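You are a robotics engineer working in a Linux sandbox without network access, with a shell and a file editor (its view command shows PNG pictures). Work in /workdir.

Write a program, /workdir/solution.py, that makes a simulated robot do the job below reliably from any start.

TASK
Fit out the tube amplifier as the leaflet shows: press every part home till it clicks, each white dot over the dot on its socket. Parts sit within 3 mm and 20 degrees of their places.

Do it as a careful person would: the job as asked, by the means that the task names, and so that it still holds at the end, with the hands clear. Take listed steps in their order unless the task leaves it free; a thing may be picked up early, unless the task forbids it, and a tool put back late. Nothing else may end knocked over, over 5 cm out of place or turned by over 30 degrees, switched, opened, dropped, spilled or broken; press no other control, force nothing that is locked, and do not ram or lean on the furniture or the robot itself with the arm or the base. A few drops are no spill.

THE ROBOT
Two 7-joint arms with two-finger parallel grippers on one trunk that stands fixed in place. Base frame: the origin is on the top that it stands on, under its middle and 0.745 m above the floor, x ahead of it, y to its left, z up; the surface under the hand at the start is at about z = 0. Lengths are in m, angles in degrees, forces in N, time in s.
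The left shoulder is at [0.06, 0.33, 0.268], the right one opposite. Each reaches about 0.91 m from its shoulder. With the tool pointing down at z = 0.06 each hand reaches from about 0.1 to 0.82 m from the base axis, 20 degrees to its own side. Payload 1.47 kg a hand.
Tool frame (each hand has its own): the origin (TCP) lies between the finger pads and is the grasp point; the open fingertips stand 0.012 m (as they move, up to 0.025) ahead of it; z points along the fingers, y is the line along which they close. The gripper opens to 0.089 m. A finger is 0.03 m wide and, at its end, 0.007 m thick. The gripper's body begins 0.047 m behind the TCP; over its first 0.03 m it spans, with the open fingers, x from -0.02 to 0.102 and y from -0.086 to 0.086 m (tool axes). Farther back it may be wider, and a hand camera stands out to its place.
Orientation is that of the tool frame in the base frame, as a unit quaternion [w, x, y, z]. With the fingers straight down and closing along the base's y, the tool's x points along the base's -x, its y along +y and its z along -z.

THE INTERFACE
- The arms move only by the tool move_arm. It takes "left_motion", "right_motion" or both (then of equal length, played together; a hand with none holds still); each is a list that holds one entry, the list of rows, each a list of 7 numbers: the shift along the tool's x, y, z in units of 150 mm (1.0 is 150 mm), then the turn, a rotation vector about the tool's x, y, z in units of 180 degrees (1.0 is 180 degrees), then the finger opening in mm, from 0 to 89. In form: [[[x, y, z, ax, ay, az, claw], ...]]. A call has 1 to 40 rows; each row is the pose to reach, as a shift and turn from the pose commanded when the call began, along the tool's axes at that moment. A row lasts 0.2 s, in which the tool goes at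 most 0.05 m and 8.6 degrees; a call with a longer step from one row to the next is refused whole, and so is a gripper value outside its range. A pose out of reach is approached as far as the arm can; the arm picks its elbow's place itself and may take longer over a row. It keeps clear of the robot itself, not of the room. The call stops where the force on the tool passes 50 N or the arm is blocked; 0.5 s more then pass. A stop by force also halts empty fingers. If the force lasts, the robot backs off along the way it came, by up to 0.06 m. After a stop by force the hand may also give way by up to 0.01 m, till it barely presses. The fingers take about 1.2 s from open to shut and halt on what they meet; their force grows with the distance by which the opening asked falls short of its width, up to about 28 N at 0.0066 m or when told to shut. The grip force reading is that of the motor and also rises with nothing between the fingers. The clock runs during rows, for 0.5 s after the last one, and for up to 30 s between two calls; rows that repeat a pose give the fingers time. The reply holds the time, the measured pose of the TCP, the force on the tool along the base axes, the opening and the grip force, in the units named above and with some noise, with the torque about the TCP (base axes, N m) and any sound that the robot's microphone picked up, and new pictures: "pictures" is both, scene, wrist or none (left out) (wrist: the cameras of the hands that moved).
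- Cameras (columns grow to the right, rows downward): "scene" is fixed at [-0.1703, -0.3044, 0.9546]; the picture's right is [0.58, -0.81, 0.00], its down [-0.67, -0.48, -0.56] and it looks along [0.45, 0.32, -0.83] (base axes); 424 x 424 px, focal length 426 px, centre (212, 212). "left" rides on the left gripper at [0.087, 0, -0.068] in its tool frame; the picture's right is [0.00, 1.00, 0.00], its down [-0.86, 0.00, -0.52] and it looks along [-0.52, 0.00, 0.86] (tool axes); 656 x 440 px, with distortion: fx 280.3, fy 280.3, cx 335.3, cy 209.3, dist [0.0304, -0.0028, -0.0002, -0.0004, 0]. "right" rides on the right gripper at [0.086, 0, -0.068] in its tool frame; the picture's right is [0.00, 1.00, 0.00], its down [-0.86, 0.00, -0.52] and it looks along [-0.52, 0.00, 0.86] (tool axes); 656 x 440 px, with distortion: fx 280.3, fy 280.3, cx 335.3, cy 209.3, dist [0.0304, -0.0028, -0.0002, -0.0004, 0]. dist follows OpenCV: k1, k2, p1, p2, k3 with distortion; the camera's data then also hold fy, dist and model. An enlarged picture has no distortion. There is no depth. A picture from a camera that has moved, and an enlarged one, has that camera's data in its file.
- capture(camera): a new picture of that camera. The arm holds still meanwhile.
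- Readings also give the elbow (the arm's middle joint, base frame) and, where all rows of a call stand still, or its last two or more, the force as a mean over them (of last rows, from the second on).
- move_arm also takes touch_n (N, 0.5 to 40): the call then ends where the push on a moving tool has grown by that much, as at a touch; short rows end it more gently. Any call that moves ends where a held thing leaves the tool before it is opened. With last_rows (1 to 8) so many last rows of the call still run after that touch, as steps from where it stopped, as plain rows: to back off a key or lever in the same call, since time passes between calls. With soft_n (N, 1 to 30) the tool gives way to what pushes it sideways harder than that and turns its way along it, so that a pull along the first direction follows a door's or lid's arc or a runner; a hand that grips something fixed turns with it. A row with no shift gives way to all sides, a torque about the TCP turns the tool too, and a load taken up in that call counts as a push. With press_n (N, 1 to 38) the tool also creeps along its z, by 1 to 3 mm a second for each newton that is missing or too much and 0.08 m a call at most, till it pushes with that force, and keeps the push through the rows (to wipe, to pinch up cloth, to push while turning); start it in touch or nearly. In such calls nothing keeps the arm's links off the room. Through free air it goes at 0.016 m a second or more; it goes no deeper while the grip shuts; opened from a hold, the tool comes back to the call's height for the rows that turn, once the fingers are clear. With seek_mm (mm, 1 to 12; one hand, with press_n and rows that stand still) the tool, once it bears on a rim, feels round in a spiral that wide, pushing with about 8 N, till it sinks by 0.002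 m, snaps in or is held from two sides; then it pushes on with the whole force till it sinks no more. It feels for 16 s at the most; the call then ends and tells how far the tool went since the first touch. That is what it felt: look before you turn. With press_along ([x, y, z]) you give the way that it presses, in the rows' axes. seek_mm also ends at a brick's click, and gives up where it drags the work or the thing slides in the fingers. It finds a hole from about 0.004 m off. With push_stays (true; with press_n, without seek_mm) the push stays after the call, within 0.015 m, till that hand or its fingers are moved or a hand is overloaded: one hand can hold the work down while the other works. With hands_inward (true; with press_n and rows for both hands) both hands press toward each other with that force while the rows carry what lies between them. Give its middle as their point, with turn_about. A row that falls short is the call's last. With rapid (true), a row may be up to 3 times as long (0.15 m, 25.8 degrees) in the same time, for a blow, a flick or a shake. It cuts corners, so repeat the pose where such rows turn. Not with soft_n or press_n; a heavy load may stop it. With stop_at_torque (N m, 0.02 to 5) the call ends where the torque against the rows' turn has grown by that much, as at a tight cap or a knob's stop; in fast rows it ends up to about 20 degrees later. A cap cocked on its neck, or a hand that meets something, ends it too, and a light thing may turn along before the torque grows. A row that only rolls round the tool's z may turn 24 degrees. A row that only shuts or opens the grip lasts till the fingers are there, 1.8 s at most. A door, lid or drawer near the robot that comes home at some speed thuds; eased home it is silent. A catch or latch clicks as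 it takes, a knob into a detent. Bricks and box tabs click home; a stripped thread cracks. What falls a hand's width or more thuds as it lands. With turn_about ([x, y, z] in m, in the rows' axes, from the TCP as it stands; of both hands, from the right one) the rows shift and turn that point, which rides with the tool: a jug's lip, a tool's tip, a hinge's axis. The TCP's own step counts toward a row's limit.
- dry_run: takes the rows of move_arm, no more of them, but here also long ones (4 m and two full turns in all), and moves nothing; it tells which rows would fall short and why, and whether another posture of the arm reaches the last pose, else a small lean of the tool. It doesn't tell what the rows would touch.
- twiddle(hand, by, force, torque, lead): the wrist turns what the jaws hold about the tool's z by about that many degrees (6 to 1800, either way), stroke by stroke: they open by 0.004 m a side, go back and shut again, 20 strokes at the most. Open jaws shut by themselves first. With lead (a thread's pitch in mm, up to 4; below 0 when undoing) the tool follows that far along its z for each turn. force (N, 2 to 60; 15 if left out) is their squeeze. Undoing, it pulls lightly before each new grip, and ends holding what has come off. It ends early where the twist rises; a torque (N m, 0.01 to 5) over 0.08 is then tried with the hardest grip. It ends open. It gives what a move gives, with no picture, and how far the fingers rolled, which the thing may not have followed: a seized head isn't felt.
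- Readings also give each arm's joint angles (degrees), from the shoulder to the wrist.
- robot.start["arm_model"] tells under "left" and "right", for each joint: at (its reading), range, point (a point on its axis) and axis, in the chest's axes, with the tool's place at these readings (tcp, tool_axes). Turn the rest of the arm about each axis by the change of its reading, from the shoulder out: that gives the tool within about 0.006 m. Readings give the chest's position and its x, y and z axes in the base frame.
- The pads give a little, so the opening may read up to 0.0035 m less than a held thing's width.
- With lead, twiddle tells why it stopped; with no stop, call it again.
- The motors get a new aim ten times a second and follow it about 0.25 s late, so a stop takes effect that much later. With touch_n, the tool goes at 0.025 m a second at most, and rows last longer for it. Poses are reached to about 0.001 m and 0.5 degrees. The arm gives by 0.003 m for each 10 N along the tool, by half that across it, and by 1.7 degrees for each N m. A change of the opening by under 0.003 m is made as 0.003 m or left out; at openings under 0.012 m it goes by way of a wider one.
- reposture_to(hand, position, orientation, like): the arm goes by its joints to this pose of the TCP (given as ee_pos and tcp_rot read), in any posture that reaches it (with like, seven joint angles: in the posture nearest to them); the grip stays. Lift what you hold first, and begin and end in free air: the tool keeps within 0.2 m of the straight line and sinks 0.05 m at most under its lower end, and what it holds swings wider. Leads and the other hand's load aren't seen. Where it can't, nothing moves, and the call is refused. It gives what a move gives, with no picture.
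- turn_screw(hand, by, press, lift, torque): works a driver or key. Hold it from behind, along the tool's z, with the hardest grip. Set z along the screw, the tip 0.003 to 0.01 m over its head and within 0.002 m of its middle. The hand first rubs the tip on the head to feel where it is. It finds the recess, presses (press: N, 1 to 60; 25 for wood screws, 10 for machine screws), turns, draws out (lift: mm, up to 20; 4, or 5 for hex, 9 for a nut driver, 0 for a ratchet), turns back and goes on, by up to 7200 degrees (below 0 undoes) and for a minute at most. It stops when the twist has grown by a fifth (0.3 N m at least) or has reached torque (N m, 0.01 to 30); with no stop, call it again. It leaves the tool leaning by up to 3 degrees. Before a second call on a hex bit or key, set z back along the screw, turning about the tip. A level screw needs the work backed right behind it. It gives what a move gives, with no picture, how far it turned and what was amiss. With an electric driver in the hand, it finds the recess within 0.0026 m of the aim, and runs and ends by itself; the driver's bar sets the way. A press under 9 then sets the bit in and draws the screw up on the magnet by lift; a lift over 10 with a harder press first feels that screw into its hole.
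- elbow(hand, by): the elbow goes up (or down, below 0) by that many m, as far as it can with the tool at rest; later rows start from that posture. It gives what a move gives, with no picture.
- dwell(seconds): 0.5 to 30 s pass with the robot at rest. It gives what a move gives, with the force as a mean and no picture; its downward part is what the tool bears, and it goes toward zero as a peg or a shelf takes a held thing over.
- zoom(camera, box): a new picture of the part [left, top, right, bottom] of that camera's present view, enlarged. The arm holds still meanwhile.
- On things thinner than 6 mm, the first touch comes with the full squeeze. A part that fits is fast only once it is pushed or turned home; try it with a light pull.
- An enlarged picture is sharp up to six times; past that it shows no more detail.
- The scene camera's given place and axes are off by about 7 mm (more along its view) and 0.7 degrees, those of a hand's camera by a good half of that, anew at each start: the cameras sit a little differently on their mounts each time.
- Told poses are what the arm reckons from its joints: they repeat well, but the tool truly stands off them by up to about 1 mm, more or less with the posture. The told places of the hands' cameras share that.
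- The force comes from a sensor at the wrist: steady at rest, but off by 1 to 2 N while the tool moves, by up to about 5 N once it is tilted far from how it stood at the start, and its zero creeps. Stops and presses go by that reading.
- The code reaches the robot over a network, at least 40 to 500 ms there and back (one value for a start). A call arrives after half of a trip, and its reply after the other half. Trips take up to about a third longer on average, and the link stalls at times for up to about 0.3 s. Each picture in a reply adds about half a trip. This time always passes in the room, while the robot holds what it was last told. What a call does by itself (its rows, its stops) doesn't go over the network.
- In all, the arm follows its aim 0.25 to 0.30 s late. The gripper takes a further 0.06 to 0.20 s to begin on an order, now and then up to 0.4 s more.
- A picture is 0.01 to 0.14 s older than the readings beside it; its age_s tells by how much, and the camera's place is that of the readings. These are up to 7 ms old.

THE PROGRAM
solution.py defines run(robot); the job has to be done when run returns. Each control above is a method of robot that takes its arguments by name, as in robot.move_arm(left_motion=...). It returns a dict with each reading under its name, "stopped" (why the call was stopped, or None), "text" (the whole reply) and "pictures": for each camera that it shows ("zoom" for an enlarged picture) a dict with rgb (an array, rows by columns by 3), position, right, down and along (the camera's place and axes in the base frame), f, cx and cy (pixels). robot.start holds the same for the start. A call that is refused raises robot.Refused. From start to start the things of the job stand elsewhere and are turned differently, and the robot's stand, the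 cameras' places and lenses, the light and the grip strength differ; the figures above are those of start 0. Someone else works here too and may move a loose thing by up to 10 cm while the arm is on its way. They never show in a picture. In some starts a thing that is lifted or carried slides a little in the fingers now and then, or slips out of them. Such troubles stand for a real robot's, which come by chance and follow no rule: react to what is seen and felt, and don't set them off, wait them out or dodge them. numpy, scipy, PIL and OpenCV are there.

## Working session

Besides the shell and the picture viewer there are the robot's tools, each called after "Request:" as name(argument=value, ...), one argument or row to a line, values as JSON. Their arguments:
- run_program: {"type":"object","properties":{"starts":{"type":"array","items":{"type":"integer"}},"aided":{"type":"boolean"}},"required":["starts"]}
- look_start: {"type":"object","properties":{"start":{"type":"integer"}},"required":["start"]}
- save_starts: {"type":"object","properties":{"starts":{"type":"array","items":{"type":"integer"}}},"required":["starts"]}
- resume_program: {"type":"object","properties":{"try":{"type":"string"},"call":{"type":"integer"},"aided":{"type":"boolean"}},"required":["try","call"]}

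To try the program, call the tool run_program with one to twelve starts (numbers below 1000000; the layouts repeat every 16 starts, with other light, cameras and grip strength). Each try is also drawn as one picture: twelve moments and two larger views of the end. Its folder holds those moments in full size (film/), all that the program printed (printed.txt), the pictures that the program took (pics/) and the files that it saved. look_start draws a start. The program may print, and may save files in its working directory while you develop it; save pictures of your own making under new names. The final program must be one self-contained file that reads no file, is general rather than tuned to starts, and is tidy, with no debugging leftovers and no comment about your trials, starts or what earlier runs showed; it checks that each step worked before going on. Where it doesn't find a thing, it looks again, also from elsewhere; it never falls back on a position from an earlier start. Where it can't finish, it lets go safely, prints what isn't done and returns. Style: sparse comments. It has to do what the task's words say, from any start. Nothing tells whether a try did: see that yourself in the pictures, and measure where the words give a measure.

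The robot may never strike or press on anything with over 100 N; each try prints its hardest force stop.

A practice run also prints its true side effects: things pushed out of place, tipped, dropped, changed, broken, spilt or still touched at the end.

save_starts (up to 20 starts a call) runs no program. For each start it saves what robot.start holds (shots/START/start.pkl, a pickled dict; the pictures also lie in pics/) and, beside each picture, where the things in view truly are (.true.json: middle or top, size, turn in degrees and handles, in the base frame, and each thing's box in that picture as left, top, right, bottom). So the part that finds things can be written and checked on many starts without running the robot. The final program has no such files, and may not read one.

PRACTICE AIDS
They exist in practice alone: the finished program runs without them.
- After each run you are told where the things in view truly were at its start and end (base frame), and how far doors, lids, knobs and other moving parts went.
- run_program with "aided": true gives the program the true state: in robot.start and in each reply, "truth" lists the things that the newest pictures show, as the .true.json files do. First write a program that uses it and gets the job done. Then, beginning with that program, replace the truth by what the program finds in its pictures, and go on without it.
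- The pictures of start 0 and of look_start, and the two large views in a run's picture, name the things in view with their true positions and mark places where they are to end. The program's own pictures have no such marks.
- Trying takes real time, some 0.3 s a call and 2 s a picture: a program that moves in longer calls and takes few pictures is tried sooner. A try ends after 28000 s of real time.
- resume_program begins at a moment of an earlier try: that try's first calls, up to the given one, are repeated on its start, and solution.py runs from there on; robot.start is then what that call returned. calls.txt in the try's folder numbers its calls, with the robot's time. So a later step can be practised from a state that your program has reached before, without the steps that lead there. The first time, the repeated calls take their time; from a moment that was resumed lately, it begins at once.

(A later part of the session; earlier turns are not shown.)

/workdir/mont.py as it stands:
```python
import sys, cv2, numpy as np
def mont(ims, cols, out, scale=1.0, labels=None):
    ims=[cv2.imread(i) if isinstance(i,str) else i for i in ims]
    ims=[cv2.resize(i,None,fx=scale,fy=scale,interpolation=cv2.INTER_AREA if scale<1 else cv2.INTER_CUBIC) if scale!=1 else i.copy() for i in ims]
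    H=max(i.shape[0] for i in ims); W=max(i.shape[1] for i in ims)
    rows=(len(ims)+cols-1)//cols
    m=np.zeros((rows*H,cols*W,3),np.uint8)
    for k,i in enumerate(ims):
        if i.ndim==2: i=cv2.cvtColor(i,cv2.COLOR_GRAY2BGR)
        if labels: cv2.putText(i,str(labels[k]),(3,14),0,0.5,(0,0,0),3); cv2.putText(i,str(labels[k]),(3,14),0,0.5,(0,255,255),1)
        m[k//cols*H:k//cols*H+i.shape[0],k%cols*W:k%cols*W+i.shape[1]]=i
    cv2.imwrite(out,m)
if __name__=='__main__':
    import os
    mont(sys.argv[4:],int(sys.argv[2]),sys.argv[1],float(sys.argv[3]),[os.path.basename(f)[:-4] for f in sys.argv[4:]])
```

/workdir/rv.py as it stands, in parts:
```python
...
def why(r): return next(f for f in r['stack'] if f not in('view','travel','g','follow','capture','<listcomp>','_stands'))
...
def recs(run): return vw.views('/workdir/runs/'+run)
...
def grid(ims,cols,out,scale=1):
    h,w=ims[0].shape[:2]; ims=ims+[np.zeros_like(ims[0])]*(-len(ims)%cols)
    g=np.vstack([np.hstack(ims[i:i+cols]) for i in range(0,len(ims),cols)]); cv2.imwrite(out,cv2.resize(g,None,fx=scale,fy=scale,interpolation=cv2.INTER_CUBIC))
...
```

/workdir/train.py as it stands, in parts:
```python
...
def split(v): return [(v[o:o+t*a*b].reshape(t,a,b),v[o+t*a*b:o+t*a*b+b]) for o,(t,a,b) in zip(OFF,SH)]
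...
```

View /workdir/tmp/o.png

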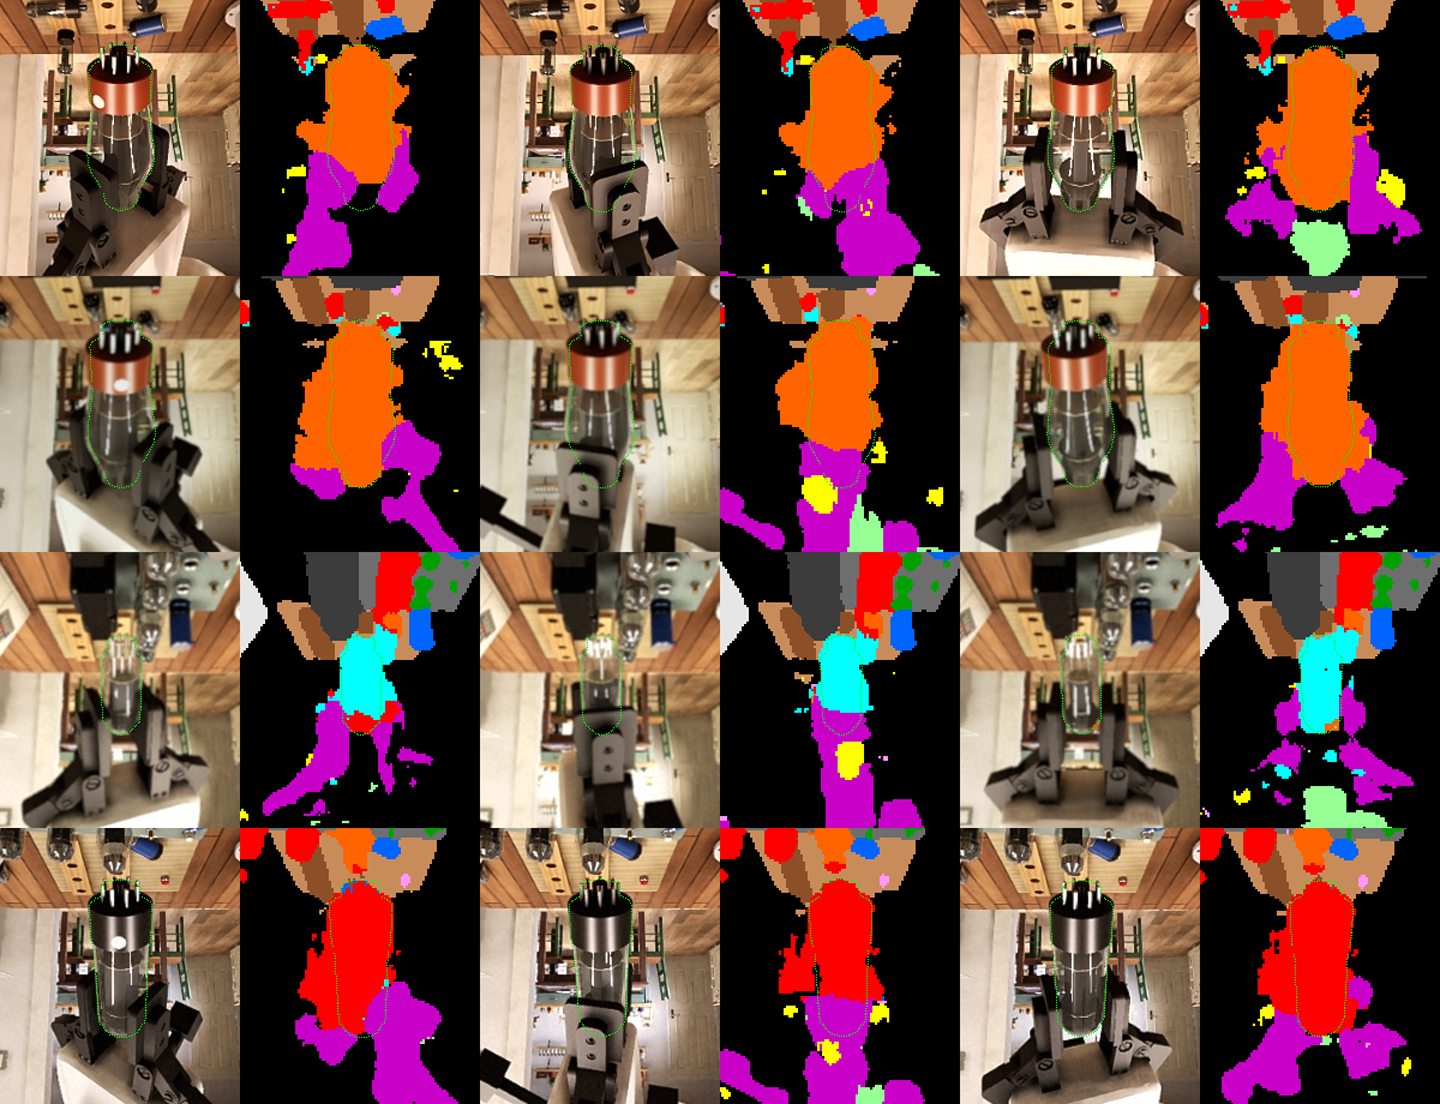

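```bash
cd /workdir && cat mkds.py track.py && ls -la ds | awk '{print $5,$9}' | tr '\n' ' ' | cut -c1-1500; df -h /workdir | tail -1
```

```text
"""python3 mkds.py 030_start80 ... : label the views of aided runs -> ds/bNAME.pkl (jpg + png)"""
from track import *
import inhand, collections
def kind_of(t): return next((KINDS[i] for i,n in enumerate(NAMES) if n in t['name']),None)
def mid(k,P): return P.apply(Z*k.length/2)
def flipped(k,P): return along(P.apply(Z*k.length),-P.axis)
BALL=np.array([np.sqrt(1-z*z)*level(137.5*i)+z*Z for i,z in enumerate(np.linspace(-1,1,30))])
def scene(r,labs,C,present,exact,placed):
    T=[(kind_of(t),np.array(t['centre']),t['tilt']) for t in r['truth'] if kind_of(t)]; used=set(); parts=[]; balls=[]; held=[]
    def match(k,P,d,dt):
        c=[(np.linalg.norm(c-mid(k,P)),i) for i,(kk,c,t) in enumerate(T) if kk is k and i not in used and abs(t-angle(P.axis,Z))<dt]
        if c and min(c)[0]<d: used.add(min(c)[1]); return T[min(c)[1]]
    for tool,w,h in r['hands']:
        if h:
            k=KINDS[h[0]-8]; P=Pose(*tool)@(exact or Pose(*h[1]))
            if not exact and r.get('flip'): P=flipped(k,P)
            t=match(k,P,.012,3.5)
            if t and not exact: P=P.shifted(.6*(t[1]-mid(k,P)))
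            if t or (not k.waists and len(r['truth'])>=16 and not any(kk is k and np.linalg.norm(c-mid(k,P))<.03 for kk,c,_ in T)): held.append(len(parts)); parts.append((k,P))
            else: balls.append((mid(k,P),k.length*.65+.005))
    if placed is not None:
        for k,P in placed: match(k,P,.004,8); parts.append((k,P))
        return parts,balls+[(c,np.hypot(k.length/2,k.radius)+.004) for i,(k,c,t) in enumerate(T) if i not in used],held
    loose=[(KINDS[l-8],Pose(*P)) for l,P in r['loose']]
    for i,(k,P) in enumerate(labs):
        near=[j for j,(kk,Q) in enumerate(loose) if kk is k and np.linalg.norm(mid(k,Q)-mid(k,P))<.012]
        if match(k,P,.0025,7): present[i]=True
        elif r['fixtures'] and not near and (len(r['truth'])<16 or k.waists or any(h and h[0]==k.label for _,_,h in r['hands']) or present[i]=='gone'): present[i]=False
        elif any(kk is k and np.linalg.norm(c-mid(k,P))<.02 for kk,c,_ in T): present[i]=False
        if present[i]: parts.append((k,P))
        if near and present[i]: loose.pop(near[0])
    B=Bench([]); B.fixtures=[Thing(CHASSIS,C)]
    for s,done in zip(B.seats,r['done']):
        P=B.home(s); P.p[2]={SMALL:.0485,SHIELD:.0455,KNOB:.0485,JEWEL:.049}.get(s.kind,.046)
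        t=match(s.kind,P,.0025,2.5)
        if t or (done and len(r['truth'])>=16 and not s.kind.waists): parts.append((s.kind,P))
        elif done and not(s.kind is SMALL and r['done'][B.seats.index(s)+3]): balls.append((mid(s.kind,P),s.kind.length*.6+.006))
    for i,(k,c,t) in enumerate(T):
        if i in used: continue
        q=[Q for kk,Q in loose if kk is k and np.linalg.norm(mid(k,Q)-c)<.003 and abs(angle(Q.axis,Z)-t)<5]
        if t<=2: parts.append((k,Pose(c-Z*k.length/2)))
        elif q and k.waists and k is not SHIELD: parts.append((k,q[0]))
        else: balls.append((c,np.hypot(k.length/2,k.radius)+.004))
    for k,Q in loose:
        if not any(np.linalg.norm(mid(k,Q)-c)<.012 for c in [mid(*p) for p in parts]+[b[0] for b in balls]) and not k.waists and len(r['truth'])>=16: balls.append((mid(k,Q),.022))
    return parts,balls,held
def build(run):
    n=int(run.split('start')[-1]); R=recs(run); trim,fx,labs=calibrated(run,R); C=fx[3][1]; seen=collections.Counter(); exact={}; shift={}; V={}
    def view(r):
        if r['n'] not in V: v=V[r['n']]=mk(r); v.pose=v.told@trim[v.hand]
        return V[r['n']]
    f=f'/workdir/runs/{run}/placed.pkl'; D=pickle.load(open(f,'rb'))['placed'] if os.path.exists(f) and 'known' in R[0] else None
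    for seq in inhand.sequences(R):
        w,name,k,P,rs=seq; c=[(angle(t[0].axis,Q.axis),t) for Q in [P]+[flipped(k,P)]*(k is SHIELD) if (t:=inhand.true_pose((w,name,k,Q,rs)))]
        if not c or min(a for a,_ in c)>25: continue
        t=min(c,key=lambda x:x[0])[1]
        vs=[view(r).within(heldof(r)[1]) for r in rs]; p=Thing([k],t[0],pinched=True); q=Fixed([k],t[0])
        if w=='inspect':
            tr=fit([q],vs,(6,4,3),slack=(.0008,.002))
            for r in rs: exact[r['n']]=t[0]; shift[r['n']]=tr[r['hand']]
        else:
            fit([p],vs,(8,5,3),slack=(.0005,.001))
            for r,v in zip(rs,vs): exact[r['n']]=p.pose; shift[r['n']]=view(r).pose.inverse()@heldof(r)[1]@v.pose
    present=[True]*len(labs); meta=[]; fx=list(fx)
    for j,r in enumerate(R):
        placed=D and [(KINDS[p['kind']-8],Pose(*p['P'])) for p in D if p['a']<=j<=p['b']]
        parts,balls,held=scene(r,labs,C,present,exact.get(r['n']),placed); w=why(r)
        key=(w,r['hand'],sum(r['done']),*np.round(r['tool'][0]/.05).astype(int),len(D and [p for p in D if p['a']<=j] or []),bool(r['hands'][0][2] or r['hands'][1][2])); seen[key]+=1
        if seen[key]>(9 if w=='inspect' else 2): continue
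        t=[t for t in r['truth'] if t['name'].endswith('chassis')]
        if t and np.linalg.norm(t[0]['centre'][:2]-C.p[:2])>.003: print('chassis moved',j,len(R)); break
        now=list(fx)
        for k,P in r['fixtures']:
            if k in(1,2) and fx[k-1][1].gap(Pose(*P))[0]>.006: now[k-1]=(FIX[k],Pose(*P))
        v=view(r); mount=v.pose.inverse()@v.tool; before=v.pose; rel=Pose()
        if not held or w not in('inspect','pass_over'):
            fit([Fixed(s,P) for s,P in now]+[Fixed([k],P) for i,(k,P) in enumerate(parts) if i not in held],[v],(4,3),slack=(.0005,.001))
            rel=v.pose@before.inverse()
        elif r['n'] in shift: rel=before@shift[r['n']].inverse()@before.inverse()
        for i in held: parts[i]=(parts[i][0],rel@parts[i][1])
        hands=[(v.pose@mount,o,True) if h==v.hand else (rel@Pose(*tool),o,False) for h,(tool,o,_) in zip(('left','right'),r['hands'])]
        ids,ends=raster(v,now,parts,hands); lab=ids[...,0].copy()
        for c,rad in balls:
            pts=c+BALL*rad*1.1
            if v.pose.local(pts)[:,2].min()>.005: cv2.fillConvexPoly(lab,cv2.convexHull(np.clip(v.project(pts),-3000,3000).astype(np.int32)),255)
        p=cv2.resize(v.odds[...,8:15].sum(-1).astype(np.float32)/255,tuple(v.size.tolist()))
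        extra=cv2.morphologyEx(np.uint8((p>.8)&(lab<16)&(lab!=FINGER)&(lab!=SHEET)),cv2.MORPH_OPEN,np.ones((9,9),np.uint8))
        if D is None and len(parts)+len(balls)<17 and w in('sweep','look'): lab[cv2.dilate(extra,np.ones((13,13),np.uint8))>0]=255
        for i in range(len(parts)):
            m=lab==16+i
            if i not in held and m.sum()>60 and p[m].mean()<.15 and D is None and j>18: lab[cv2.dilate(np.uint8(m),np.ones((9,9),np.uint8))>0]=255
        ids[...,0]=lab
        focus=np.array([8. if i in held else 3. if P.p[2]>.04 and abs(P.axis[2])>.99 else (4 if k is SHIELD else 6 if not k.waists else 1) if abs(P.axis[2])<.95 or P.axis[2]<0 else 1 for i,(k,P) in enumerate(parts)])
        ok=lab!=255; net=cv2.resize(v.odds[...,:-1].argmax(-1).astype(np.uint8),tuple(v.size.tolist()),interpolation=0); lut=np.arange(256); lut[16:16+len(ends)]=ends[:,0]
        bad=cv2.morphologyEx(np.uint8((lut[lab]!=net)&ok&((net>7)|(lab>15))),cv2.MORPH_OPEN,np.ones((7,7),np.uint8)).sum()
        meta.append(dict(item(v.rgb,ids,ends,(v.pose.p[2]-.03)/v.f*1000,w,focus=focus,n=r['n'],bad=bad),jpg=r['jpg'])); V.pop(r['n'])
    print(run,len(R),len(meta),len(exact),'bad',np.percentile([m['bad'] for m in meta],[50,90,99]),flush=True)
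    pickle.dump(meta,open(f'/workdir/ds/b{run}.pkl','wb'))
def painted(m):
    import raster as ra
    a=cv2.imdecode(m['jpg'],1); b=cv2.imdecode(m['png'],0); return ra.paint(a,b[:,:a.shape[1]].copy(),m['ends'])
if __name__=='__main__':
    for d in sys.argv[1:]: build(d)
"""placements in the data-collection runs, refitted -> runs/X/placed.pkl"""
from raster import *
from rv import *
class Fixed(Thing):
    def freedom(self): return Thing.freedom(self)*.02
def calibrated(run,R):
    n=int(run.split('start')[-1]); fx,labs=layout(n%16); C=loadc(RUNS[n%16])['C']
    S=[mk(r) for r in R if why(r)=='sweep'][:18]
    for v in S: v.pose=v.told
    ch=Thing(CHASSIS,C); things=[ch]+[Fixed(s,P) for s,P in fx]+[Fixed([k],P) for k,P in labs]
    trim=fit(things,S,(16,10,6,4,3),slack=(.006,.012))
    return trim,fx+[(CHASSIS,ch.pose)],labs
def placements(R):
    live={}; out=[]
    for i,r in enumerate(R):
        now={}
        for l,P,id_,doubt,fresh in r.get('known',[]):
            P=Pose(*P); p=live.get((l,id_))
            if p and (p['fresh']==0 and p['P'].gap(P)[0]>.002 or fresh==1 and p['P'].gap(P)[0]>1e-6 or fresh==1 and p['fresh']!=1): p=None
            if not p: p=dict(kind=KINDS[l-8],a=i,laid=why(r)=='lay',doubt=doubt,P0=P); out.append(p)
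            p.update(b=i,P=P,fresh=fresh); now[l,id_]=p
        live=now
    return out
def close(p,R,trim):
    m=p['P'].apply(Z*p['kind'].length/2); out=[]
    for i in range(p['a'],p['b']+1):
        v=View.__new__(View); r=R[i]; v.f,v.centre,v.size=r['f'],r['centre'],r['size']; v.pose=Pose(*r['told'])@trim[r['hand']]
        if v.pose.local(m)[2]>.05 and v.inside(v.project(m),25): out.append((np.linalg.norm(v.pose.p-m),i))
    return [i for d,i in sorted(out)]
class Slide(Thing):
    def freedom(self): return np.eye(6)[:,:3]*[.005,.005,.0007]
def red_fit(t,vs,B):
    pts=lathe([(s,JEWEL.radius_at(s)*.96) for s in np.arange(.001,.018,.0015)]+[(.018,.002)],24)-Z*.009; want=np.where(pts[:,2]>.0015,1.,-1.)*(np.abs(pts[:,2]-.001)>.001)
    nrm=pts*[1,1,0]+Z*np.maximum(pts[:,2:]-.001,0)*1.2; nrm/=np.linalg.norm(nrm,axis=1,keepdims=True)
    ring=lathe([(0,.0075)],24)-Z*.009; pts=np.vstack([pts,ring]); nrm=np.vstack([nrm,0*ring-Z]); want=np.r_[want,-2*np.ones(24)]
    reds=[cv2.GaussianBlur(np.float32(v.rgb[...,0]>2.6*(v.rgb[...,1:].max(-1)+3.)),(0,0),.7) for v in vs]
    for it in range(2):
        m=t.middle; best=[]
        for tilt,az in [(0,0),(180,0)]+[(90,a) for a in range(0,360,3)]+[(tl,a) for tl in(120,135,150,165) for a in range(0,360,8)]:
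            ax=np.sin(np.radians(tilt))*level(az)+np.cos(np.radians(tilt))*Z; R=along(m,ax).R; P=m+pts@R.T; N=nrm@R.T; sc=0
            for v,red in zip(vs,reds):
                w=np.maximum(N@unit(v.pose.p-m),0); sc+=np.sum(w*want*(sample(red,v.project(P))-.4))
            best.append((sc+(0 if tilt in(0,90,180) else -.04*abs(sc)),tilt,az,ax))
        sc,tilt,az,ax=max(best,key=lambda b:b[0]); s=Slide([JEWEL],along(m-ax*.009,ax)); s.pose=s.pose.shifted(-Z*B.gap_under(s)); fit([s],vs,(5,3,3)); t.pose=s.pose
if __name__=='__main__':
  for run in sys.argv[1:]:
    R=recs(run); trim,fx,_=calibrated(run,R); Pl=placements(R); V={}; ims=[]; B=Bench([]); B.fixtures=[Thing(s,P) for s,P in (fx[3],fx[0],fx[1])]
    def view(i):
        if i not in V:
            v=V[i]=mk(R[i]); v.pose=v.told@trim[v.hand]
            fit([Fixed(s,P) for s,P in fx]+[Fixed([q['kind']],q['P']) for q in Pl if q['a']<=i<=q['b'] and q['fresh']==0],[v],(4,3),slack=(.0005,.001))
        return V[i]
    for j,p in enumerate(Pl):
        if p['a']==0: continue
        k=p['kind']; idx=close(p,R,trim)[:10]; vs=[view(i) for i in idx]; t=Thing([k],p['P'])
        if not vs: p['bad']=True; continue
        if p["fresh"] or k is JEWEL:
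            fit([t],vs,(10,8,5,3)); p['free']=t.tilt
            if not k.waists and t.tilt<20: t.nudge(np.r_[0,0,0,swing(t.pose.axis,Z)])
            if k is KNOB and 72<t.tilt<105: t.nudge(np.r_[0,0,0,swing(t.pose.axis,level(heading(t.pose.axis))+Z*.052)])
            if k is JEWEL: red_fit(t,vs,B)
            p['P']=t.pose
        s=Fixed([k],p['P']); fit([s],vs,(4,)); p['support']=s.support
        print(run[-6:],j,k.name[:5],'fresh',p['fresh'],'n',len(vs),'tilt',round(t.tilt),round(p.get('free',-1)),'gap %.1f'%(1000*B.gap_under(t)),'sup %.2f'%s.support,'moved %.0f %.0f'%(1000*p['P0'].gap(p['P'])[0],angle(p['P0'].axis,p['P'].axis)))
        row=[]
        for v in [vs[0],vs[min(2,len(vs)-1)],vs[min(4,len(vs)-1)]]:
            u=v.project(t.middle); sc=120/(v.f*(k.length+.03)/np.linalg.norm(v.pose.p-t.middle)); M=np.c_[np.eye(2)*sc,60-sc*u]
            im=cv2.warpAffine(np.ascontiguousarray(v.rgb[...,::-1]),M,(120,120),flags=cv2.INTER_CUBIC)
            for q in v.project(t.pose.apply(outline(k.meshes,t.pose,v,4)[0])): im[tuple(np.clip(sc*q+M[:,2],0,119).round().astype(int)[::-1])]=(0,255,0)
            e=(sc*v.project(t.pose.apply([[0,0,k.length],[0,0,k.length+.008]]))+M[:,2]).astype(int); cv2.line(im,tuple(e[0].tolist()),tuple(e[1].tolist()),(255,255,0),1); row.append(im)
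        im=np.hstack(row); cv2.putText(im,f"{j} f{p['fresh']} {t.tilt:.0f}",(2,12),0,.45,(0,0,255),1); p['im']=im
    pickle.dump(dict(trim={h:(t.p,t.R) for h,t in trim.items()},fx=[(FIX.index(s),(P.p,P.R)) for s,P in fx],
        placed=[dict(p,kind=p['kind'].label,P=(p['P'].p,p['P'].R),P0=None) for p in Pl]),open(f'/workdir/runs/{run}/placed.pkl','wb'))
  4096 . 4096 .. 30385920 a0.bin 39235 a0.pkl 30385920 a1.bin 40373 a1.pkl 30385920 a10.bin 39305 a10.pkl 30385920 a11.bin 38520 a11.pkl 30385920 a12.bin 40029 a12.pkl 30385920 a13.bin 40588 a13.pkl 30385920 a14.bin 38171 a14.pkl 30385920 a15.bin 40368 a15.pkl 4991477 a16.pkl 5743646 a17.pkl 5112317 a18.pkl 5162609 a19.pkl 30385920 a2.bin 40214 a2.pkl 5816304 a20.pkl 5871076 a21.pkl 4653494 a22.pkl 5327768 a23.pkl 4524769 a24.pkl 5033617 a25.pkl 5376625 a26.pkl 5931990 a27.pkl 5293678 a28.pkl 5739153 a29.pkl 30385920 a3.bin 39178 a3.pkl 5384500 a30.pkl 4595284 a31.pkl 30385920 a4.bin 39448 a4.pkl 30385920 a5.bin 40362 a5.pkl 30385920 a6.bin 40470 a6.pkl 30385920 a7.bin 39629 a7.pkl 3088243 a8.pkl 30385920 a9.bin 40652 a9.pkl 20654445 b018_start0.pkl 6222178 b018_start1.pkl 30745379 b020_start48.pkl 35835535 b020_start51.pkl 38628604 b020_start54.pkl 32453288 b030_start80.pkl 30857838 b030_start81.pkl 30692096 b030_start82.pkl 27177604 b030_start83.pkl 32496639 b030_start84.pkl 27605965 b030_start85.pkl 29425557 b030_start87.pkl 69303885 b030_start88.pkl 32939884 b030_start89.pkl 31747444 b030_start90.pkl 30022627 b030_start93.pkl 44976658 b030_start94.pkl 16084409 b033_start101.pkl 31120220 b033_start102.pkl 30132366 b033_start105.pkl 30563081 b033_start107.pkl 14373062 b033_start109.pkl 28285151 b033_start110.pkl 15140806 b033_start111.pkl 28177248 b033_start116.pkl 27435739 b033_start120.pkl 26279708 b033_start97.pkl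 14597114 b033_start98.pkl 26021813 b033_start99.pkl 16262
/dev/vda        252G   12G   70G  14% /
```

```bash
cd /workdir && cat train.py inhand.py pack.py; ls tmp/*.log tmp/net*; tail -5 tmp/net7.log
```

```text
import os; os.environ['OMP_NUM_THREADS']=os.environ['OPENBLAS_NUM_THREADS']='1'
import numpy as np, cv2, pickle, glob, sys, time, multiprocessing as mp
from scipy.linalg.blas import sgemm
cv2.setNumThreads(0); F=np.float32
NC=15; WID=[24,32,32,32,32]; ENC=[1,1,2,1,1]; UNIT=16.
def shapes():
    S=[(9,12,WID[0])]
    for i,w in enumerate(WID):
        if i: S.append((1,4*WID[i-1],w))
        S+=[(9,w,w)]*ENC[i]
    for i in (3,2,1,0): S+=[(1,WID[i+1],WID[i]),(9,WID[i],WID[i])]
    return S+[(1,WID[0],NC+3)]
SH=shapes(); SIZES=[t*a*b+b for t,a,b in SH]; OFF=np.r_[0,np.cumsum(SIZES)]
def split(v): return [(v[o:o+t*a*b].reshape(t,a,b),v[o+t*a*b:o+t*a*b+b]) for o,(t,a,b) in zip(OFF,SH)]
def padded(x):
    H,W,C=x.shape; p=np.zeros((H+3,W+2,C),F); p[1:H+1,1:W+1]=x; return p.reshape(-1,C)
def c3(p,w,H,W):
    n=H*(W+2); y=np.empty((n,w.shape[2]),F)
    for a in range(0,n,1024):
        b=min(n,a+1024); yt=y[a:b].T
        for t in range(9):
            o=t//3*(W+2)+t%3; sgemm(1.,w[t].T,p[a+o:b+o].T,1. if t else 0.,yt,overwrite_c=1)
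    return y.reshape(H,W+2,-1)[:,:W]
def fold(x): H,W,C=x.shape; return x.reshape(H//2,2,W//2,2,C).transpose(0,2,1,3,4).reshape(H//2,W//2,4*C)
def unfold(x): H,W,C=x.shape; return x.reshape(H,W,2,2,C//4).transpose(0,2,1,3,4).reshape(2*H,2*W,C//4)
def forward(P,img):
    tape=[]; it=iter(range(len(P)))
    def conv(x):
        i=next(it); w,b=P[i]; H,W,C=x.shape
        if len(w)==9: p=padded(x); y=c3(p,w[:],H,W)+b
        else: p=x.reshape(-1,C); y=(p@w[0]+b).reshape(H,W,-1)
        tape.append(p); return y
    acts=[]
    def relu(x): np.maximum(x,0,out=x); acts.append(x); return x
    x=relu(conv(fold(img))); skips=[]
    for i in range(5):
        if i: x=relu(conv(fold(x)))
        for _ in range(ENC[i]): y=conv(x); y+=x; x=relu(y)
        skips.append(x)
    for i in (3,2,1,0):
        x=relu(skips[i]+conv(x).repeat(2,0).repeat(2,1)); y=conv(x); y+=x; x=relu(y)
    return conv(x),tape,acts
def backward(P,PT,G,d,tape,acts):
    idx=[len(P)]
    def conv(d,need=True):
        idx[0]-=1; i=idx[0]; w,_=P[i]; gw,gb=G[i]; p=tape[i]; H,W,C=d.shape
        if len(w)==1:
            d2=d.reshape(-1,C); gw[0]+=p.T@d2; gb+=np.ones(len(d2),F)@d2; return (d2@w[0].T).reshape(H,W,-1)
        q=padded(d); n=H*(W+2); gb+=np.ones(len(q),F)@q
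        for a in range(0,n,1024):
            b=min(n,a+1024); qt=q[W+3+a:W+3+b].T
            for t in range(9):
                o=t//3*(W+2)+t%3; sgemm(1.,qt,p[a+o:b+o].T,1.,gw[t].T,trans_b=1,overwrite_c=1)
        return c3(q,PT[i],H,W) if need else None
    def relu(d): return d*(acts.pop()>0)
    d=conv(d); ds=[]
    for i in range(4):
        d=relu(d); d=relu(d+conv(d)); ds.append(d)
        d=conv(d[::2,::2]+d[1::2,::2]+d[::2,1::2]+d[1::2,1::2])
    for i in (4,3,2,1,0):
        if i<4: d=d+ds[i]
        for _ in range(ENC[i]): d=relu(d); d=d+conv(d)
        if i: d=unfold(conv(relu(d)))
    conv(relu(d),False)
def prep(rgb): return (np.sqrt(rgb.astype(F))*F(.25)-F(2.6))
class Data:
    def __init__(s,pats):
        s.groups=[]; s.hard=[]; s.bar=.3
        for pat,w in pats:
            items=[]
            for f in sorted(glob.glob(f'/workdir/ds/{pat}.pkl')):
                ms=pickle.load(open(f,'rb'))
                if 'jpg' in ms[0]: items+=[m for m in ms for _ in range({'take':2,'press_home':2,'look':2,'extra_view':2,'lay':2}.get(m['why'],1))]; continue
                mm=np.memmap(f[:-3]+'bin',np.uint8,'r')
                for m in ms: H,W,_=m['shape']; o=m['at']; m['a']=np.asarray(mm[o:o+H*W*3]).reshape(H,W,3); m['b']=np.asarray(mm[o+H*W*3:o+H*W*5]).reshape(H,W,2); items.append(m)
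            if items: s.groups.append((items,w))
        s.spr=[(np.load(f[:-9]+'.npy',mmap_mode='r'),np.load(f)) for f in glob.glob('/workdir/ds/spr*_ends.npy')]
        s.p=np.array([w for _,w in s.groups]); s.p=s.p/s.p.sum()
    def pick(s,r):
        g=s.groups[r.choice(len(s.groups),p=s.p)][0]; return s.open(g[r.integers(len(g))])
    def open(s,m):
        if 'jpg' not in m: return m
        a=cv2.imdecode(m['jpg'],1); b=cv2.imdecode(m['png'],0); W=a.shape[1]; return dict(m,src=m,a=a,b=np.dstack([b[:,:W],b[:,W:]]))
    def crop(s,r,m,c,mmpx,S,target=None,jit=.3):
        target=target or np.exp(r.uniform(np.log(.5),np.log(1.6))); k=np.clip(mmpx/target,.55,1.35); a=r.uniform(0,7)
        A=k*np.array([[np.cos(a),-np.sin(a)],[np.sin(a),np.cos(a)]])*(1+r.normal(0,.03,2))*[r.choice([-1,1]),1]
        M=np.c_[A,S/2+r.uniform(-jit,jit,2)*S-A@c]
        rgb=cv2.warpAffine(m['a'],M,(S,S),flags=cv2.INTER_CUBIC if r.random()<.6 else cv2.INTER_LINEAR,borderMode=cv2.BORDER_REFLECT).astype(F)
        ids,hs=cv2.split(cv2.warpAffine(m['b'],M,(S,S),flags=cv2.INTER_NEAREST,borderValue=(255,0)))
        e=m['ends'].copy(); e[:,1:3]=e[:,1:3]@A.T+M[:,2]; e[:,3:5]=e[:,3:5]@A.T+M[:,2]
        return rgb,ids,hs,e,mmpx/k
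    def part(s,r,m):
        w=(m['vis']*m['ends'][:,5]**2>120)*(m['ends'][:,5]<2.1)*m.get('focus',1)
        if w.sum()==0: return None
        w=w*np.array([2,1,1.3,1.3,1.5,1.3,2.5])[m['ends'][:,0].astype(int)-8]
        i=r.choice(len(w),p=w/w.sum()); e=m['ends'][i]; return i,(e[1:3]+e[3:5])/2,e[5]
    def sprite(s,r,rgb,ids,hs,ends,mm):
        A,E=s.spr[r.integers(len(s.spr))]; i=r.integers(len(E)); e=E[i]; S=len(ids); mm=np.clip(mm*np.exp(r.normal(0,.15)),.42,1.7); a=r.uniform(0,7); k=.45/mm
        fing=np.argwhere(ids[20:-20,20:-20]==7); c=fing[r.integers(len(fing)),::-1]+20+r.normal(0,12/mm,2) if len(fing)>50 and e[5] else r.uniform(10,S-10,2)
        M=k*np.array([[np.cos(a),-np.sin(a)],[np.sin(a),np.cos(a)]]); M=np.c_[M,c-M@[43.5,43.5]]; im=np.asarray(A[i]).astype(F)/255
        warp=lambda x,sg:cv2.warpAffine(cv2.GaussianBlur(x,(0,0),sg),M,(S,S))
        soft=warp(im[...,:4],r.uniform(.42,1.)/k); al,h,gr,sh=cv2.split(warp(im[...,3:],.25/k)); body=al>.5
        front=((ids==7)|(ids==255))&(r.random()<.75 or not e[5])
        if ((ids==255)&body).sum()>.1*body.sum() and not e[5] or (front&body).sum()>.6*body.sum() or body.sum()<20: return ends
        if not e[5] and ((ids>=16)&(ids<255)&body).sum()>.05*body.sum(): return ends
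        keep=1-cv2.GaussianBlur(front.astype(F),(0,0),.7); rgb*=(1-sh*keep)[...,None]**F(.6)
        bg=cv2.blur(rgb,(int(14/mm)|1,)*2)/255; sa=soft[...,3:]
        col=(np.maximum(soft[...,:3]*F(1.11)/np.maximum(sa,.02),0)**F(2.2)+(gr/np.maximum(al,.3))[...,None]*np.maximum(bg,0)**F(2.2))**F(1/2.2)*255
        if r.random()<.5: col+=F(r.uniform(0,1))*(col*sa+rgb*(1-sa)-cv2.GaussianBlur(col*sa+rgb*(1-sa),(0,0),1.2))
        col=np.clip(col+r.standard_normal((S,S,1),F)*F(r.uniform(0,3)),0,255); sa=sa*keep[...,None]; rgb+=(col-rgb)*sa
        body&=~front; ids[body]=16+len(ends); hs[body]=np.clip(h[body]/al[body]*255,0,255)
        return np.vstack([ends,np.r_[e[0],(e[1:5].reshape(2,2)@M[:,:2].T+M[:,2]).ravel(),mm]])
    def sample(s,r,S=160):
        m=s.pick(r); u=r.random(); p=s.part(r,m) if u<.62 else None; H,W,_=m['shape']
        if p: c,mm=np.clip(p[1],30,[W-30,H-30]),p[2]
        elif u<.76 and len(m['sock']): c,mm=m['sock'][r.integers(len(m['sock']))].astype(float),m['scale']
        else: c,mm=r.uniform(50,[W-50,H-50]),m['scale']
        s.last=m.get('src',m),c,mm,0
        if len(s.hard)>200 and r.random()<.22: m,c,mm,_=s.last=s.hard.pop(r.integers(len(s.hard))); m=s.open(m)
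        rgb,ids,hs,ends,mm=s.crop(r,m,c,mm,S)
        if r.random()<.15:
            k=cv2.GaussianBlur((ids==0).astype(F),(0,0),1.)[...,None]
            rgb=rgb*(1-k)+k*(rgb[...,r.permutation(3)]*r.uniform(.4,1.5,3).astype(F)+F(r.uniform(0,40)))
        if r.random()<.35:
            for _ in range(r.integers(1,4)):
                n=s.pick(r); p=s.part(r,n)
                if not p or p[2]/mm>1.35 or p[2]/mm<.5: continue
                a,b,h,e,_=s.crop(r,n,p[1],p[2],S,mm,.4); k=(b==16+p[0])
                if (cv2.dilate(k.astype(np.uint8),np.ones((5,5),np.uint8))&((b==255)|(b==7))).sum()>8: continue
                sh=cv2.blur(k.astype(F),(9,9)); rgb*=(1-F(r.uniform(0,.6))*np.roll(sh,r.integers(-3,4,2),(0,1)))[...,None]
                al=cv2.GaussianBlur(k.astype(F),(3,3),.6)[...,None]; rgb=rgb*(1-al)+a*al
                ids[k]=16+len(ends); hs[k]=h[k]; ends=np.vstack([ends,e[p[0]]])
        if s.spr and r.random()<.4:
            for _ in range(r.integers(1,4)): ends=s.sprite(r,rgb,ids,hs,ends,mm)
        g=np.exp(r.normal(0,.16)+r.normal(0,.05,3)).astype(F); gam=F(np.exp(r.normal(0,.12)))
        rgb=255*(np.maximum(rgb,0)/255*g)**gam
        grey=rgb@np.full((3,1),1/3,F); rgb=grey+(rgb-grey)*F(np.exp(r.normal(0,.13)))
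        if r.random()<.3: rgb=cv2.GaussianBlur(rgb,(0,0),r.uniform(.4,1.))
        if r.random()<.6: rgb+=r.standard_normal(rgb.shape,F)*F(r.uniform(0,5))
        return np.clip(rgb,0,255),ids,hs,ends
CW=np.array([1,1,1.3,1,1,1,4,.7,3,3,3,4,3,5,6],F); EYE=np.eye(NC+1,dtype=F)[:,:NC]
def loss(out,ids,hs,ends):
    lut=np.full(256,NC); lut[:8]=range(8); lut[16:16+len(ends)]=ends[:,0]; c=lut[ids]
    T=(EYE[c[::2,::2]]+EYE[c[1::2,::2]]+EYE[c[::2,1::2]]+EYE[c[1::2,1::2]])*F(.25); mass=T@np.ones(NC,F)
    w=cv2.dilate(T@CW,np.ones((5,5),np.uint8))*(mass>.9)
    z=out[...,:NC]; e=np.exp(np.clip(z-z.max(-1,keepdims=True),-40,0)); p=e/(e@np.ones(NC,F))[...,None]; n=F(w.size)
    d=np.zeros_like(out); d[...,:NC]=(p-T)*(w/n)[...,None]; l1=-(w*((T*np.log(p+1e-7))@np.ones(NC,F))).sum()/n
    i=ids[::2,::2]; k=(i==ids[1::2,1::2])&(i>=16)&(i<255); l2=np.zeros(3)
    if k.any():
        j=i[k]-16; yy,xx=np.nonzero(k); u=np.stack([xx,yy],1)*2+.5; mid=(ends[:,1:3]+ends[:,3:5])/2; n=np.hypot(*(ends[:,3:5]-ends[:,1:3]).T)
        t=np.c_[(mid[j]-u)/UNIT,(hs[::2,::2][k]/255+hs[1::2,1::2][k]/255)-1]
        area=np.bincount(j)[j]; size=n[j]+20/ends[j,5].clip(.6,1.3)
        ww=(.15*np.minimum(area,60)/60/area)[:,None]*np.c_[(60/size)[:,None]*[.7,.7],np.where(ends[j,0]==12,6.,np.where(ends[j,0]>12,4.,2.5))]
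        er=out[k][:,NC:]-t; eps=np.array([.15,.15,.5]); rt=np.sqrt(er**2+eps**2)
        e=ww*(rt-eps); l2=np.array([e[:,:2].sum(),e[ends[j,0]!=12,2].sum(),e[ends[j,0]==12,2].sum()]); dd=d[k]; dd[:,NC:]=ww*er/rt; d[k]=dd
    return d,l1,l2
def newton(G):
    X=G/(np.linalg.norm(G)+1e-9); tr=X.shape[0]>X.shape[1]; X=X.T if tr else X
    for _ in range(5): A=X@X.T; X=3.4445*X+(-4.775*A+2.0315*A@A)@X
    return X.T if tr else X
def quant(v,step=.22):
    q=v.copy(); ints=[]; sc=[]
    for i,(w,b) in enumerate(split(q)):
        s=np.float16(np.maximum(w.std()*(step if 0<i<len(SH)-1 else .04),np.abs(w).max()/127)).astype(F); n=np.round(w/s); w[:]=n*s; ints.append(n.astype(np.int8)); sc.append(s)
    return q,ints,sc
def work(W,Gs,seed,pats,B,conn):
    r=np.random.default_rng(seed); D=pats; P=split(W); G=split(Gs)
    def step():
        Gs[:]=0; PT=[np.ascontiguousarray(w[::-1].transpose(0,2,1)) for w,_ in P]; L=np.zeros(4)
        for _ in range(B):
            rgb,ids,hs,ends=D.sample(r); out,tape,acts=forward(P,prep(rgb)); d,a,b=loss(out,ids,hs,ends); backward(P,PT,G,d,tape,acts); L+=np.r_[a,b]
            hard=a+b.sum()>D.bar; D.bar*=np.exp(.01*(hard-.24))
            if hard and D.last[3]<3 and len(D.hard)<3000: D.hard.append((*D.last[:3],D.last[3]+1))
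        return L/B
    if conn is None: return step
    while conn.recv(): conn.send(step())
if __name__=='__main__':
    name,init,steps,lr,pats=sys.argv[1],sys.argv[2],int(sys.argv[3]),float(sys.argv[4]),Data(eval(sys.argv[5])); B=4
    N=OFF[-1]; W,G0,G1=[np.frombuffer(mp.RawArray('f',int(N)),F) for _ in range(3)]; r=np.random.default_rng(); V=np.zeros(N,F)
    if init=='-':
        for i,(w,b) in enumerate(split(V)):
            t,a,c=w.shape; w[:]=r.normal(0,np.sqrt(2/(t*a))*(.3 if t==9 and i else .1 if i==len(SH)-1 else .7),w.shape)
    else: V[:]=np.load(init)
    a,b=mp.Pipe(); pr=mp.Process(target=work,args=(W,G1,r.integers(1<<30),pats,B,b),daemon=True); pr.start(); step=work(W,G0,r.integers(1<<30),pats,B,None)
    M=np.zeros(N,F); M2=np.zeros(N,F); t0=time.time(); acc=[]; gn=None
    for it in range(1,steps+1):
        f=it/steps; W[:]=quant(V)[0] if f>.93 else V
        a.send(1); L=(step()+a.recv())/2; g=(G0+G1)/(2*B); acc.append(L)
        n=np.linalg.norm(g); gn=n if gn is None else .98*gn+.02*min(n,2*gn); g*=min(1,2*gn/n)
        l=lr*min(1,it/100)*min(1,(1-f)/.6+.01); M=.95*M+.05*g; M2=.995*M2+.005*g*g; U=.95*M+.05*g
        A=(U/(1-.95**it)/(np.sqrt(M2/(1-.995**it))+1e-9)).astype(F)
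        for i,((w,bb),(u,_),(aw,ab)) in enumerate(zip(split(V),split(U),split(A))):
            t,ci,co=w.shape; bb-=l*.5*ab
            if i==len(SH)-1: w-=l*.5*aw
            else: w*=1-l*.015; w-=l*newton(u.reshape(-1,co)).reshape(w.shape)
        if it%500==0 or it==50:
            print(it,np.mean(acc,0).round(4),round(time.time()-t0),flush=True); acc=[]; np.save(f'/workdir/tmp/{name}.npy',V)
    a.send(0); np.save(f'/workdir/tmp/{name}.npy',V)
"""true in-hand poses from the truth of aided runs"""
from rv import *
from scipy.optimize import least_squares
def sequences(R):
    """groups of consecutive records with the same hold: (why, holder, kind, nominal pose in tool, [records])"""
    out=[]
    for r in R:
        h=heldof(r); w=why(r)
        if not h or w not in('inspect','pass_over'): continue
        if out and out[-1][0]==w and out[-1][1]==h[0] and r['n']-out[-1][4][-1]['n']<=(2 if w=='inspect' else 1): out[-1][4].append(r)
        else: out.append((w,h[0],h[2].kind,h[2].pose,[r]))
    return out
def true_pose(seq):
    w,name,kind,P,rs=seq; tools=[heldof(r)[1] for r in rs]; T=[truth(r,kind,(t@P).apply(Z*kind.length/2)) for r,t in zip(rs,tools)]
    ok=[(t,k) for t,k in zip(tools,T) if k and np.linalg.norm(t.local(k['centre'])-P.apply(Z*kind.length/2))<.05]
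    if len(ok)<(3 if w=='inspect' else 1): return None
    e1=unit(cross(P.axis,Y)); ax=lambda x:rodrigues(e1*x[0]+Y*x[1])@P.axis
    f=lambda x:np.r_[[angle(t.R@ax(x),Z)-k['tilt'] for t,k in ok],np.degrees(x[0])*(.02 if w=='inspect' else .5),np.degrees(x[1])*(.02 if w=='inspect' else .2)]
    s=least_squares(f,[1e-3,1e-3]); a=ax(s.x); C=np.array([t.local(k['centre']) for t,k in ok])
    if np.abs(s.fun[:len(ok)]).max()>1.5: return None
    if w=='inspect' and len(ok)>2:   # split the arm's own error (fixed in the room) from the offset in the hand
        A=np.vstack([np.c_[np.eye(3),t.R.T] for t,_ in ok]+[np.c_[np.zeros((3,3)),np.eye(3)*.3]]); x=np.linalg.lstsq(A,np.r_[C.ravel(),0,0,0],rcond=None)[0]; c,err=x[:3],x[3:]
    else: c,err=C.mean(0),np.zeros(3)
    return along(c-a*kind.length/2,a),err
if __name__=='__main__':
    import collections; S=collections.defaultdict(list)
    for run in sys.argv[1:]:
        for seq in sequences(recs(run)):
            w,name,kind,P,rs=seq; t=true_pose(seq)
            if not t or not kind.waists: continue
            T=t[0]; V=[mk(r).within(heldof(r)[1]) for r in rs]; e=refind(Thing([kind],P),V); end=0 if w=='inspect' else 1
            d=lambda Q:np.r_[(Q.apply(Z*kind.length*end)-T.apply(Z*kind.length*end))*1000,angle(Q.axis,T.axis)]
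            S[w,kind.name].append(np.r_[d(P),d(e.pose)])
            if len(sys.argv)<4: print(run[-7:],rs[0]['n'],w[:4],kind.name[:5],'nominal',d(P),'est',d(e.pose),round(e.support,2),e.matched)
    for k,v in sorted(S.items()): print(k,len(v),'rms nominal',np.sqrt(np.mean(np.square(v),0))[:4],'est',np.sqrt(np.mean(np.square(v),0))[4:],'max',np.abs(v).max(0)[4:])
import sys, lzma, base64, numpy as np, train
V=np.load(sys.argv[1]); q,ints,sc=train.quant(V); b=b''
for (w,bias),n,s in zip(train.split(q),ints,sc): b+=bytes(w.shape)+np.r_[s,bias.astype(np.float16)].astype(np.float32).tobytes()+n.tobytes()
t=base64.b85encode(lzma.compress(b,filters=[dict(id=lzma.FILTER_LZMA2,preset=9,lc=0,lp=0,pb=0,nice_len=2,depth=1,mf=lzma.MF_HC3,mode=lzma.MODE_NORMAL)])).decode()
open('/workdir/tmp/weights.py','w').write('\n\n# The layers of Net, packed.\nWEIGHTS = """\n'+''.join(t[i:i+120]+'\n' for i in range(0,len(t),120))+'"""\n'); print(len(t))
tmp/fake.log
tmp/mk1.log
tmp/mk2.log
tmp/mkall.log
tmp/net1.npy
tmp/net1b.npy
tmp/net2.npy
tmp/net2c.npy
tmp/net3.npy
tmp/net3b.npy
tmp/net4.npy
tmp/net5.log
tmp/net5.log
tmp/net5.npy
tmp/net6.log
tmp/net6.log
tmp/net6.npy
tmp/net7.log
tmp/net7.log
tmp/net7.npy
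tmp/ras.log
tmp/tr1.log
tmp/tr2.log
tmp/train1.log
tmp/train2.log
tmp/train4.log
58000 [0.5252 0.1473 0.1253 0.1013] 10111
58500 [0.5076 0.1424 0.1212 0.1012] 10220
59000 [0.4994 0.1412 0.1253 0.1025] 10357
59500 [0.5124 0.1456 0.1251 0.0998] 10450
60000 [0.5151 0.1448 0.1274 0.0986] 10524
```

```bash
cd /workdir && export OMP_NUM_THREADS=1 && python3 - <<'EOF'
from rv import *
import glob
ims=[]
for d in sorted(glob.glob('runs/03[047]*')):
    run=d.split('/')[-1]; R=[r for r in recs(run) if why(r)=='inspect' and r['hand']=='left']
    if not R: continue
    im=cv2.resize(np.ascontiguousarray(vw.rgb(R[0])[...,::-1]),(240,160),interpolation=cv2.INTER_AREA); cv2.putText(im,run.split('start')[1],(2,14),0,.5,(0,0,255),2); ims.append(im)
grid(ims,6,'tmp/o.png')
EOF
```

```text
(no output)
```

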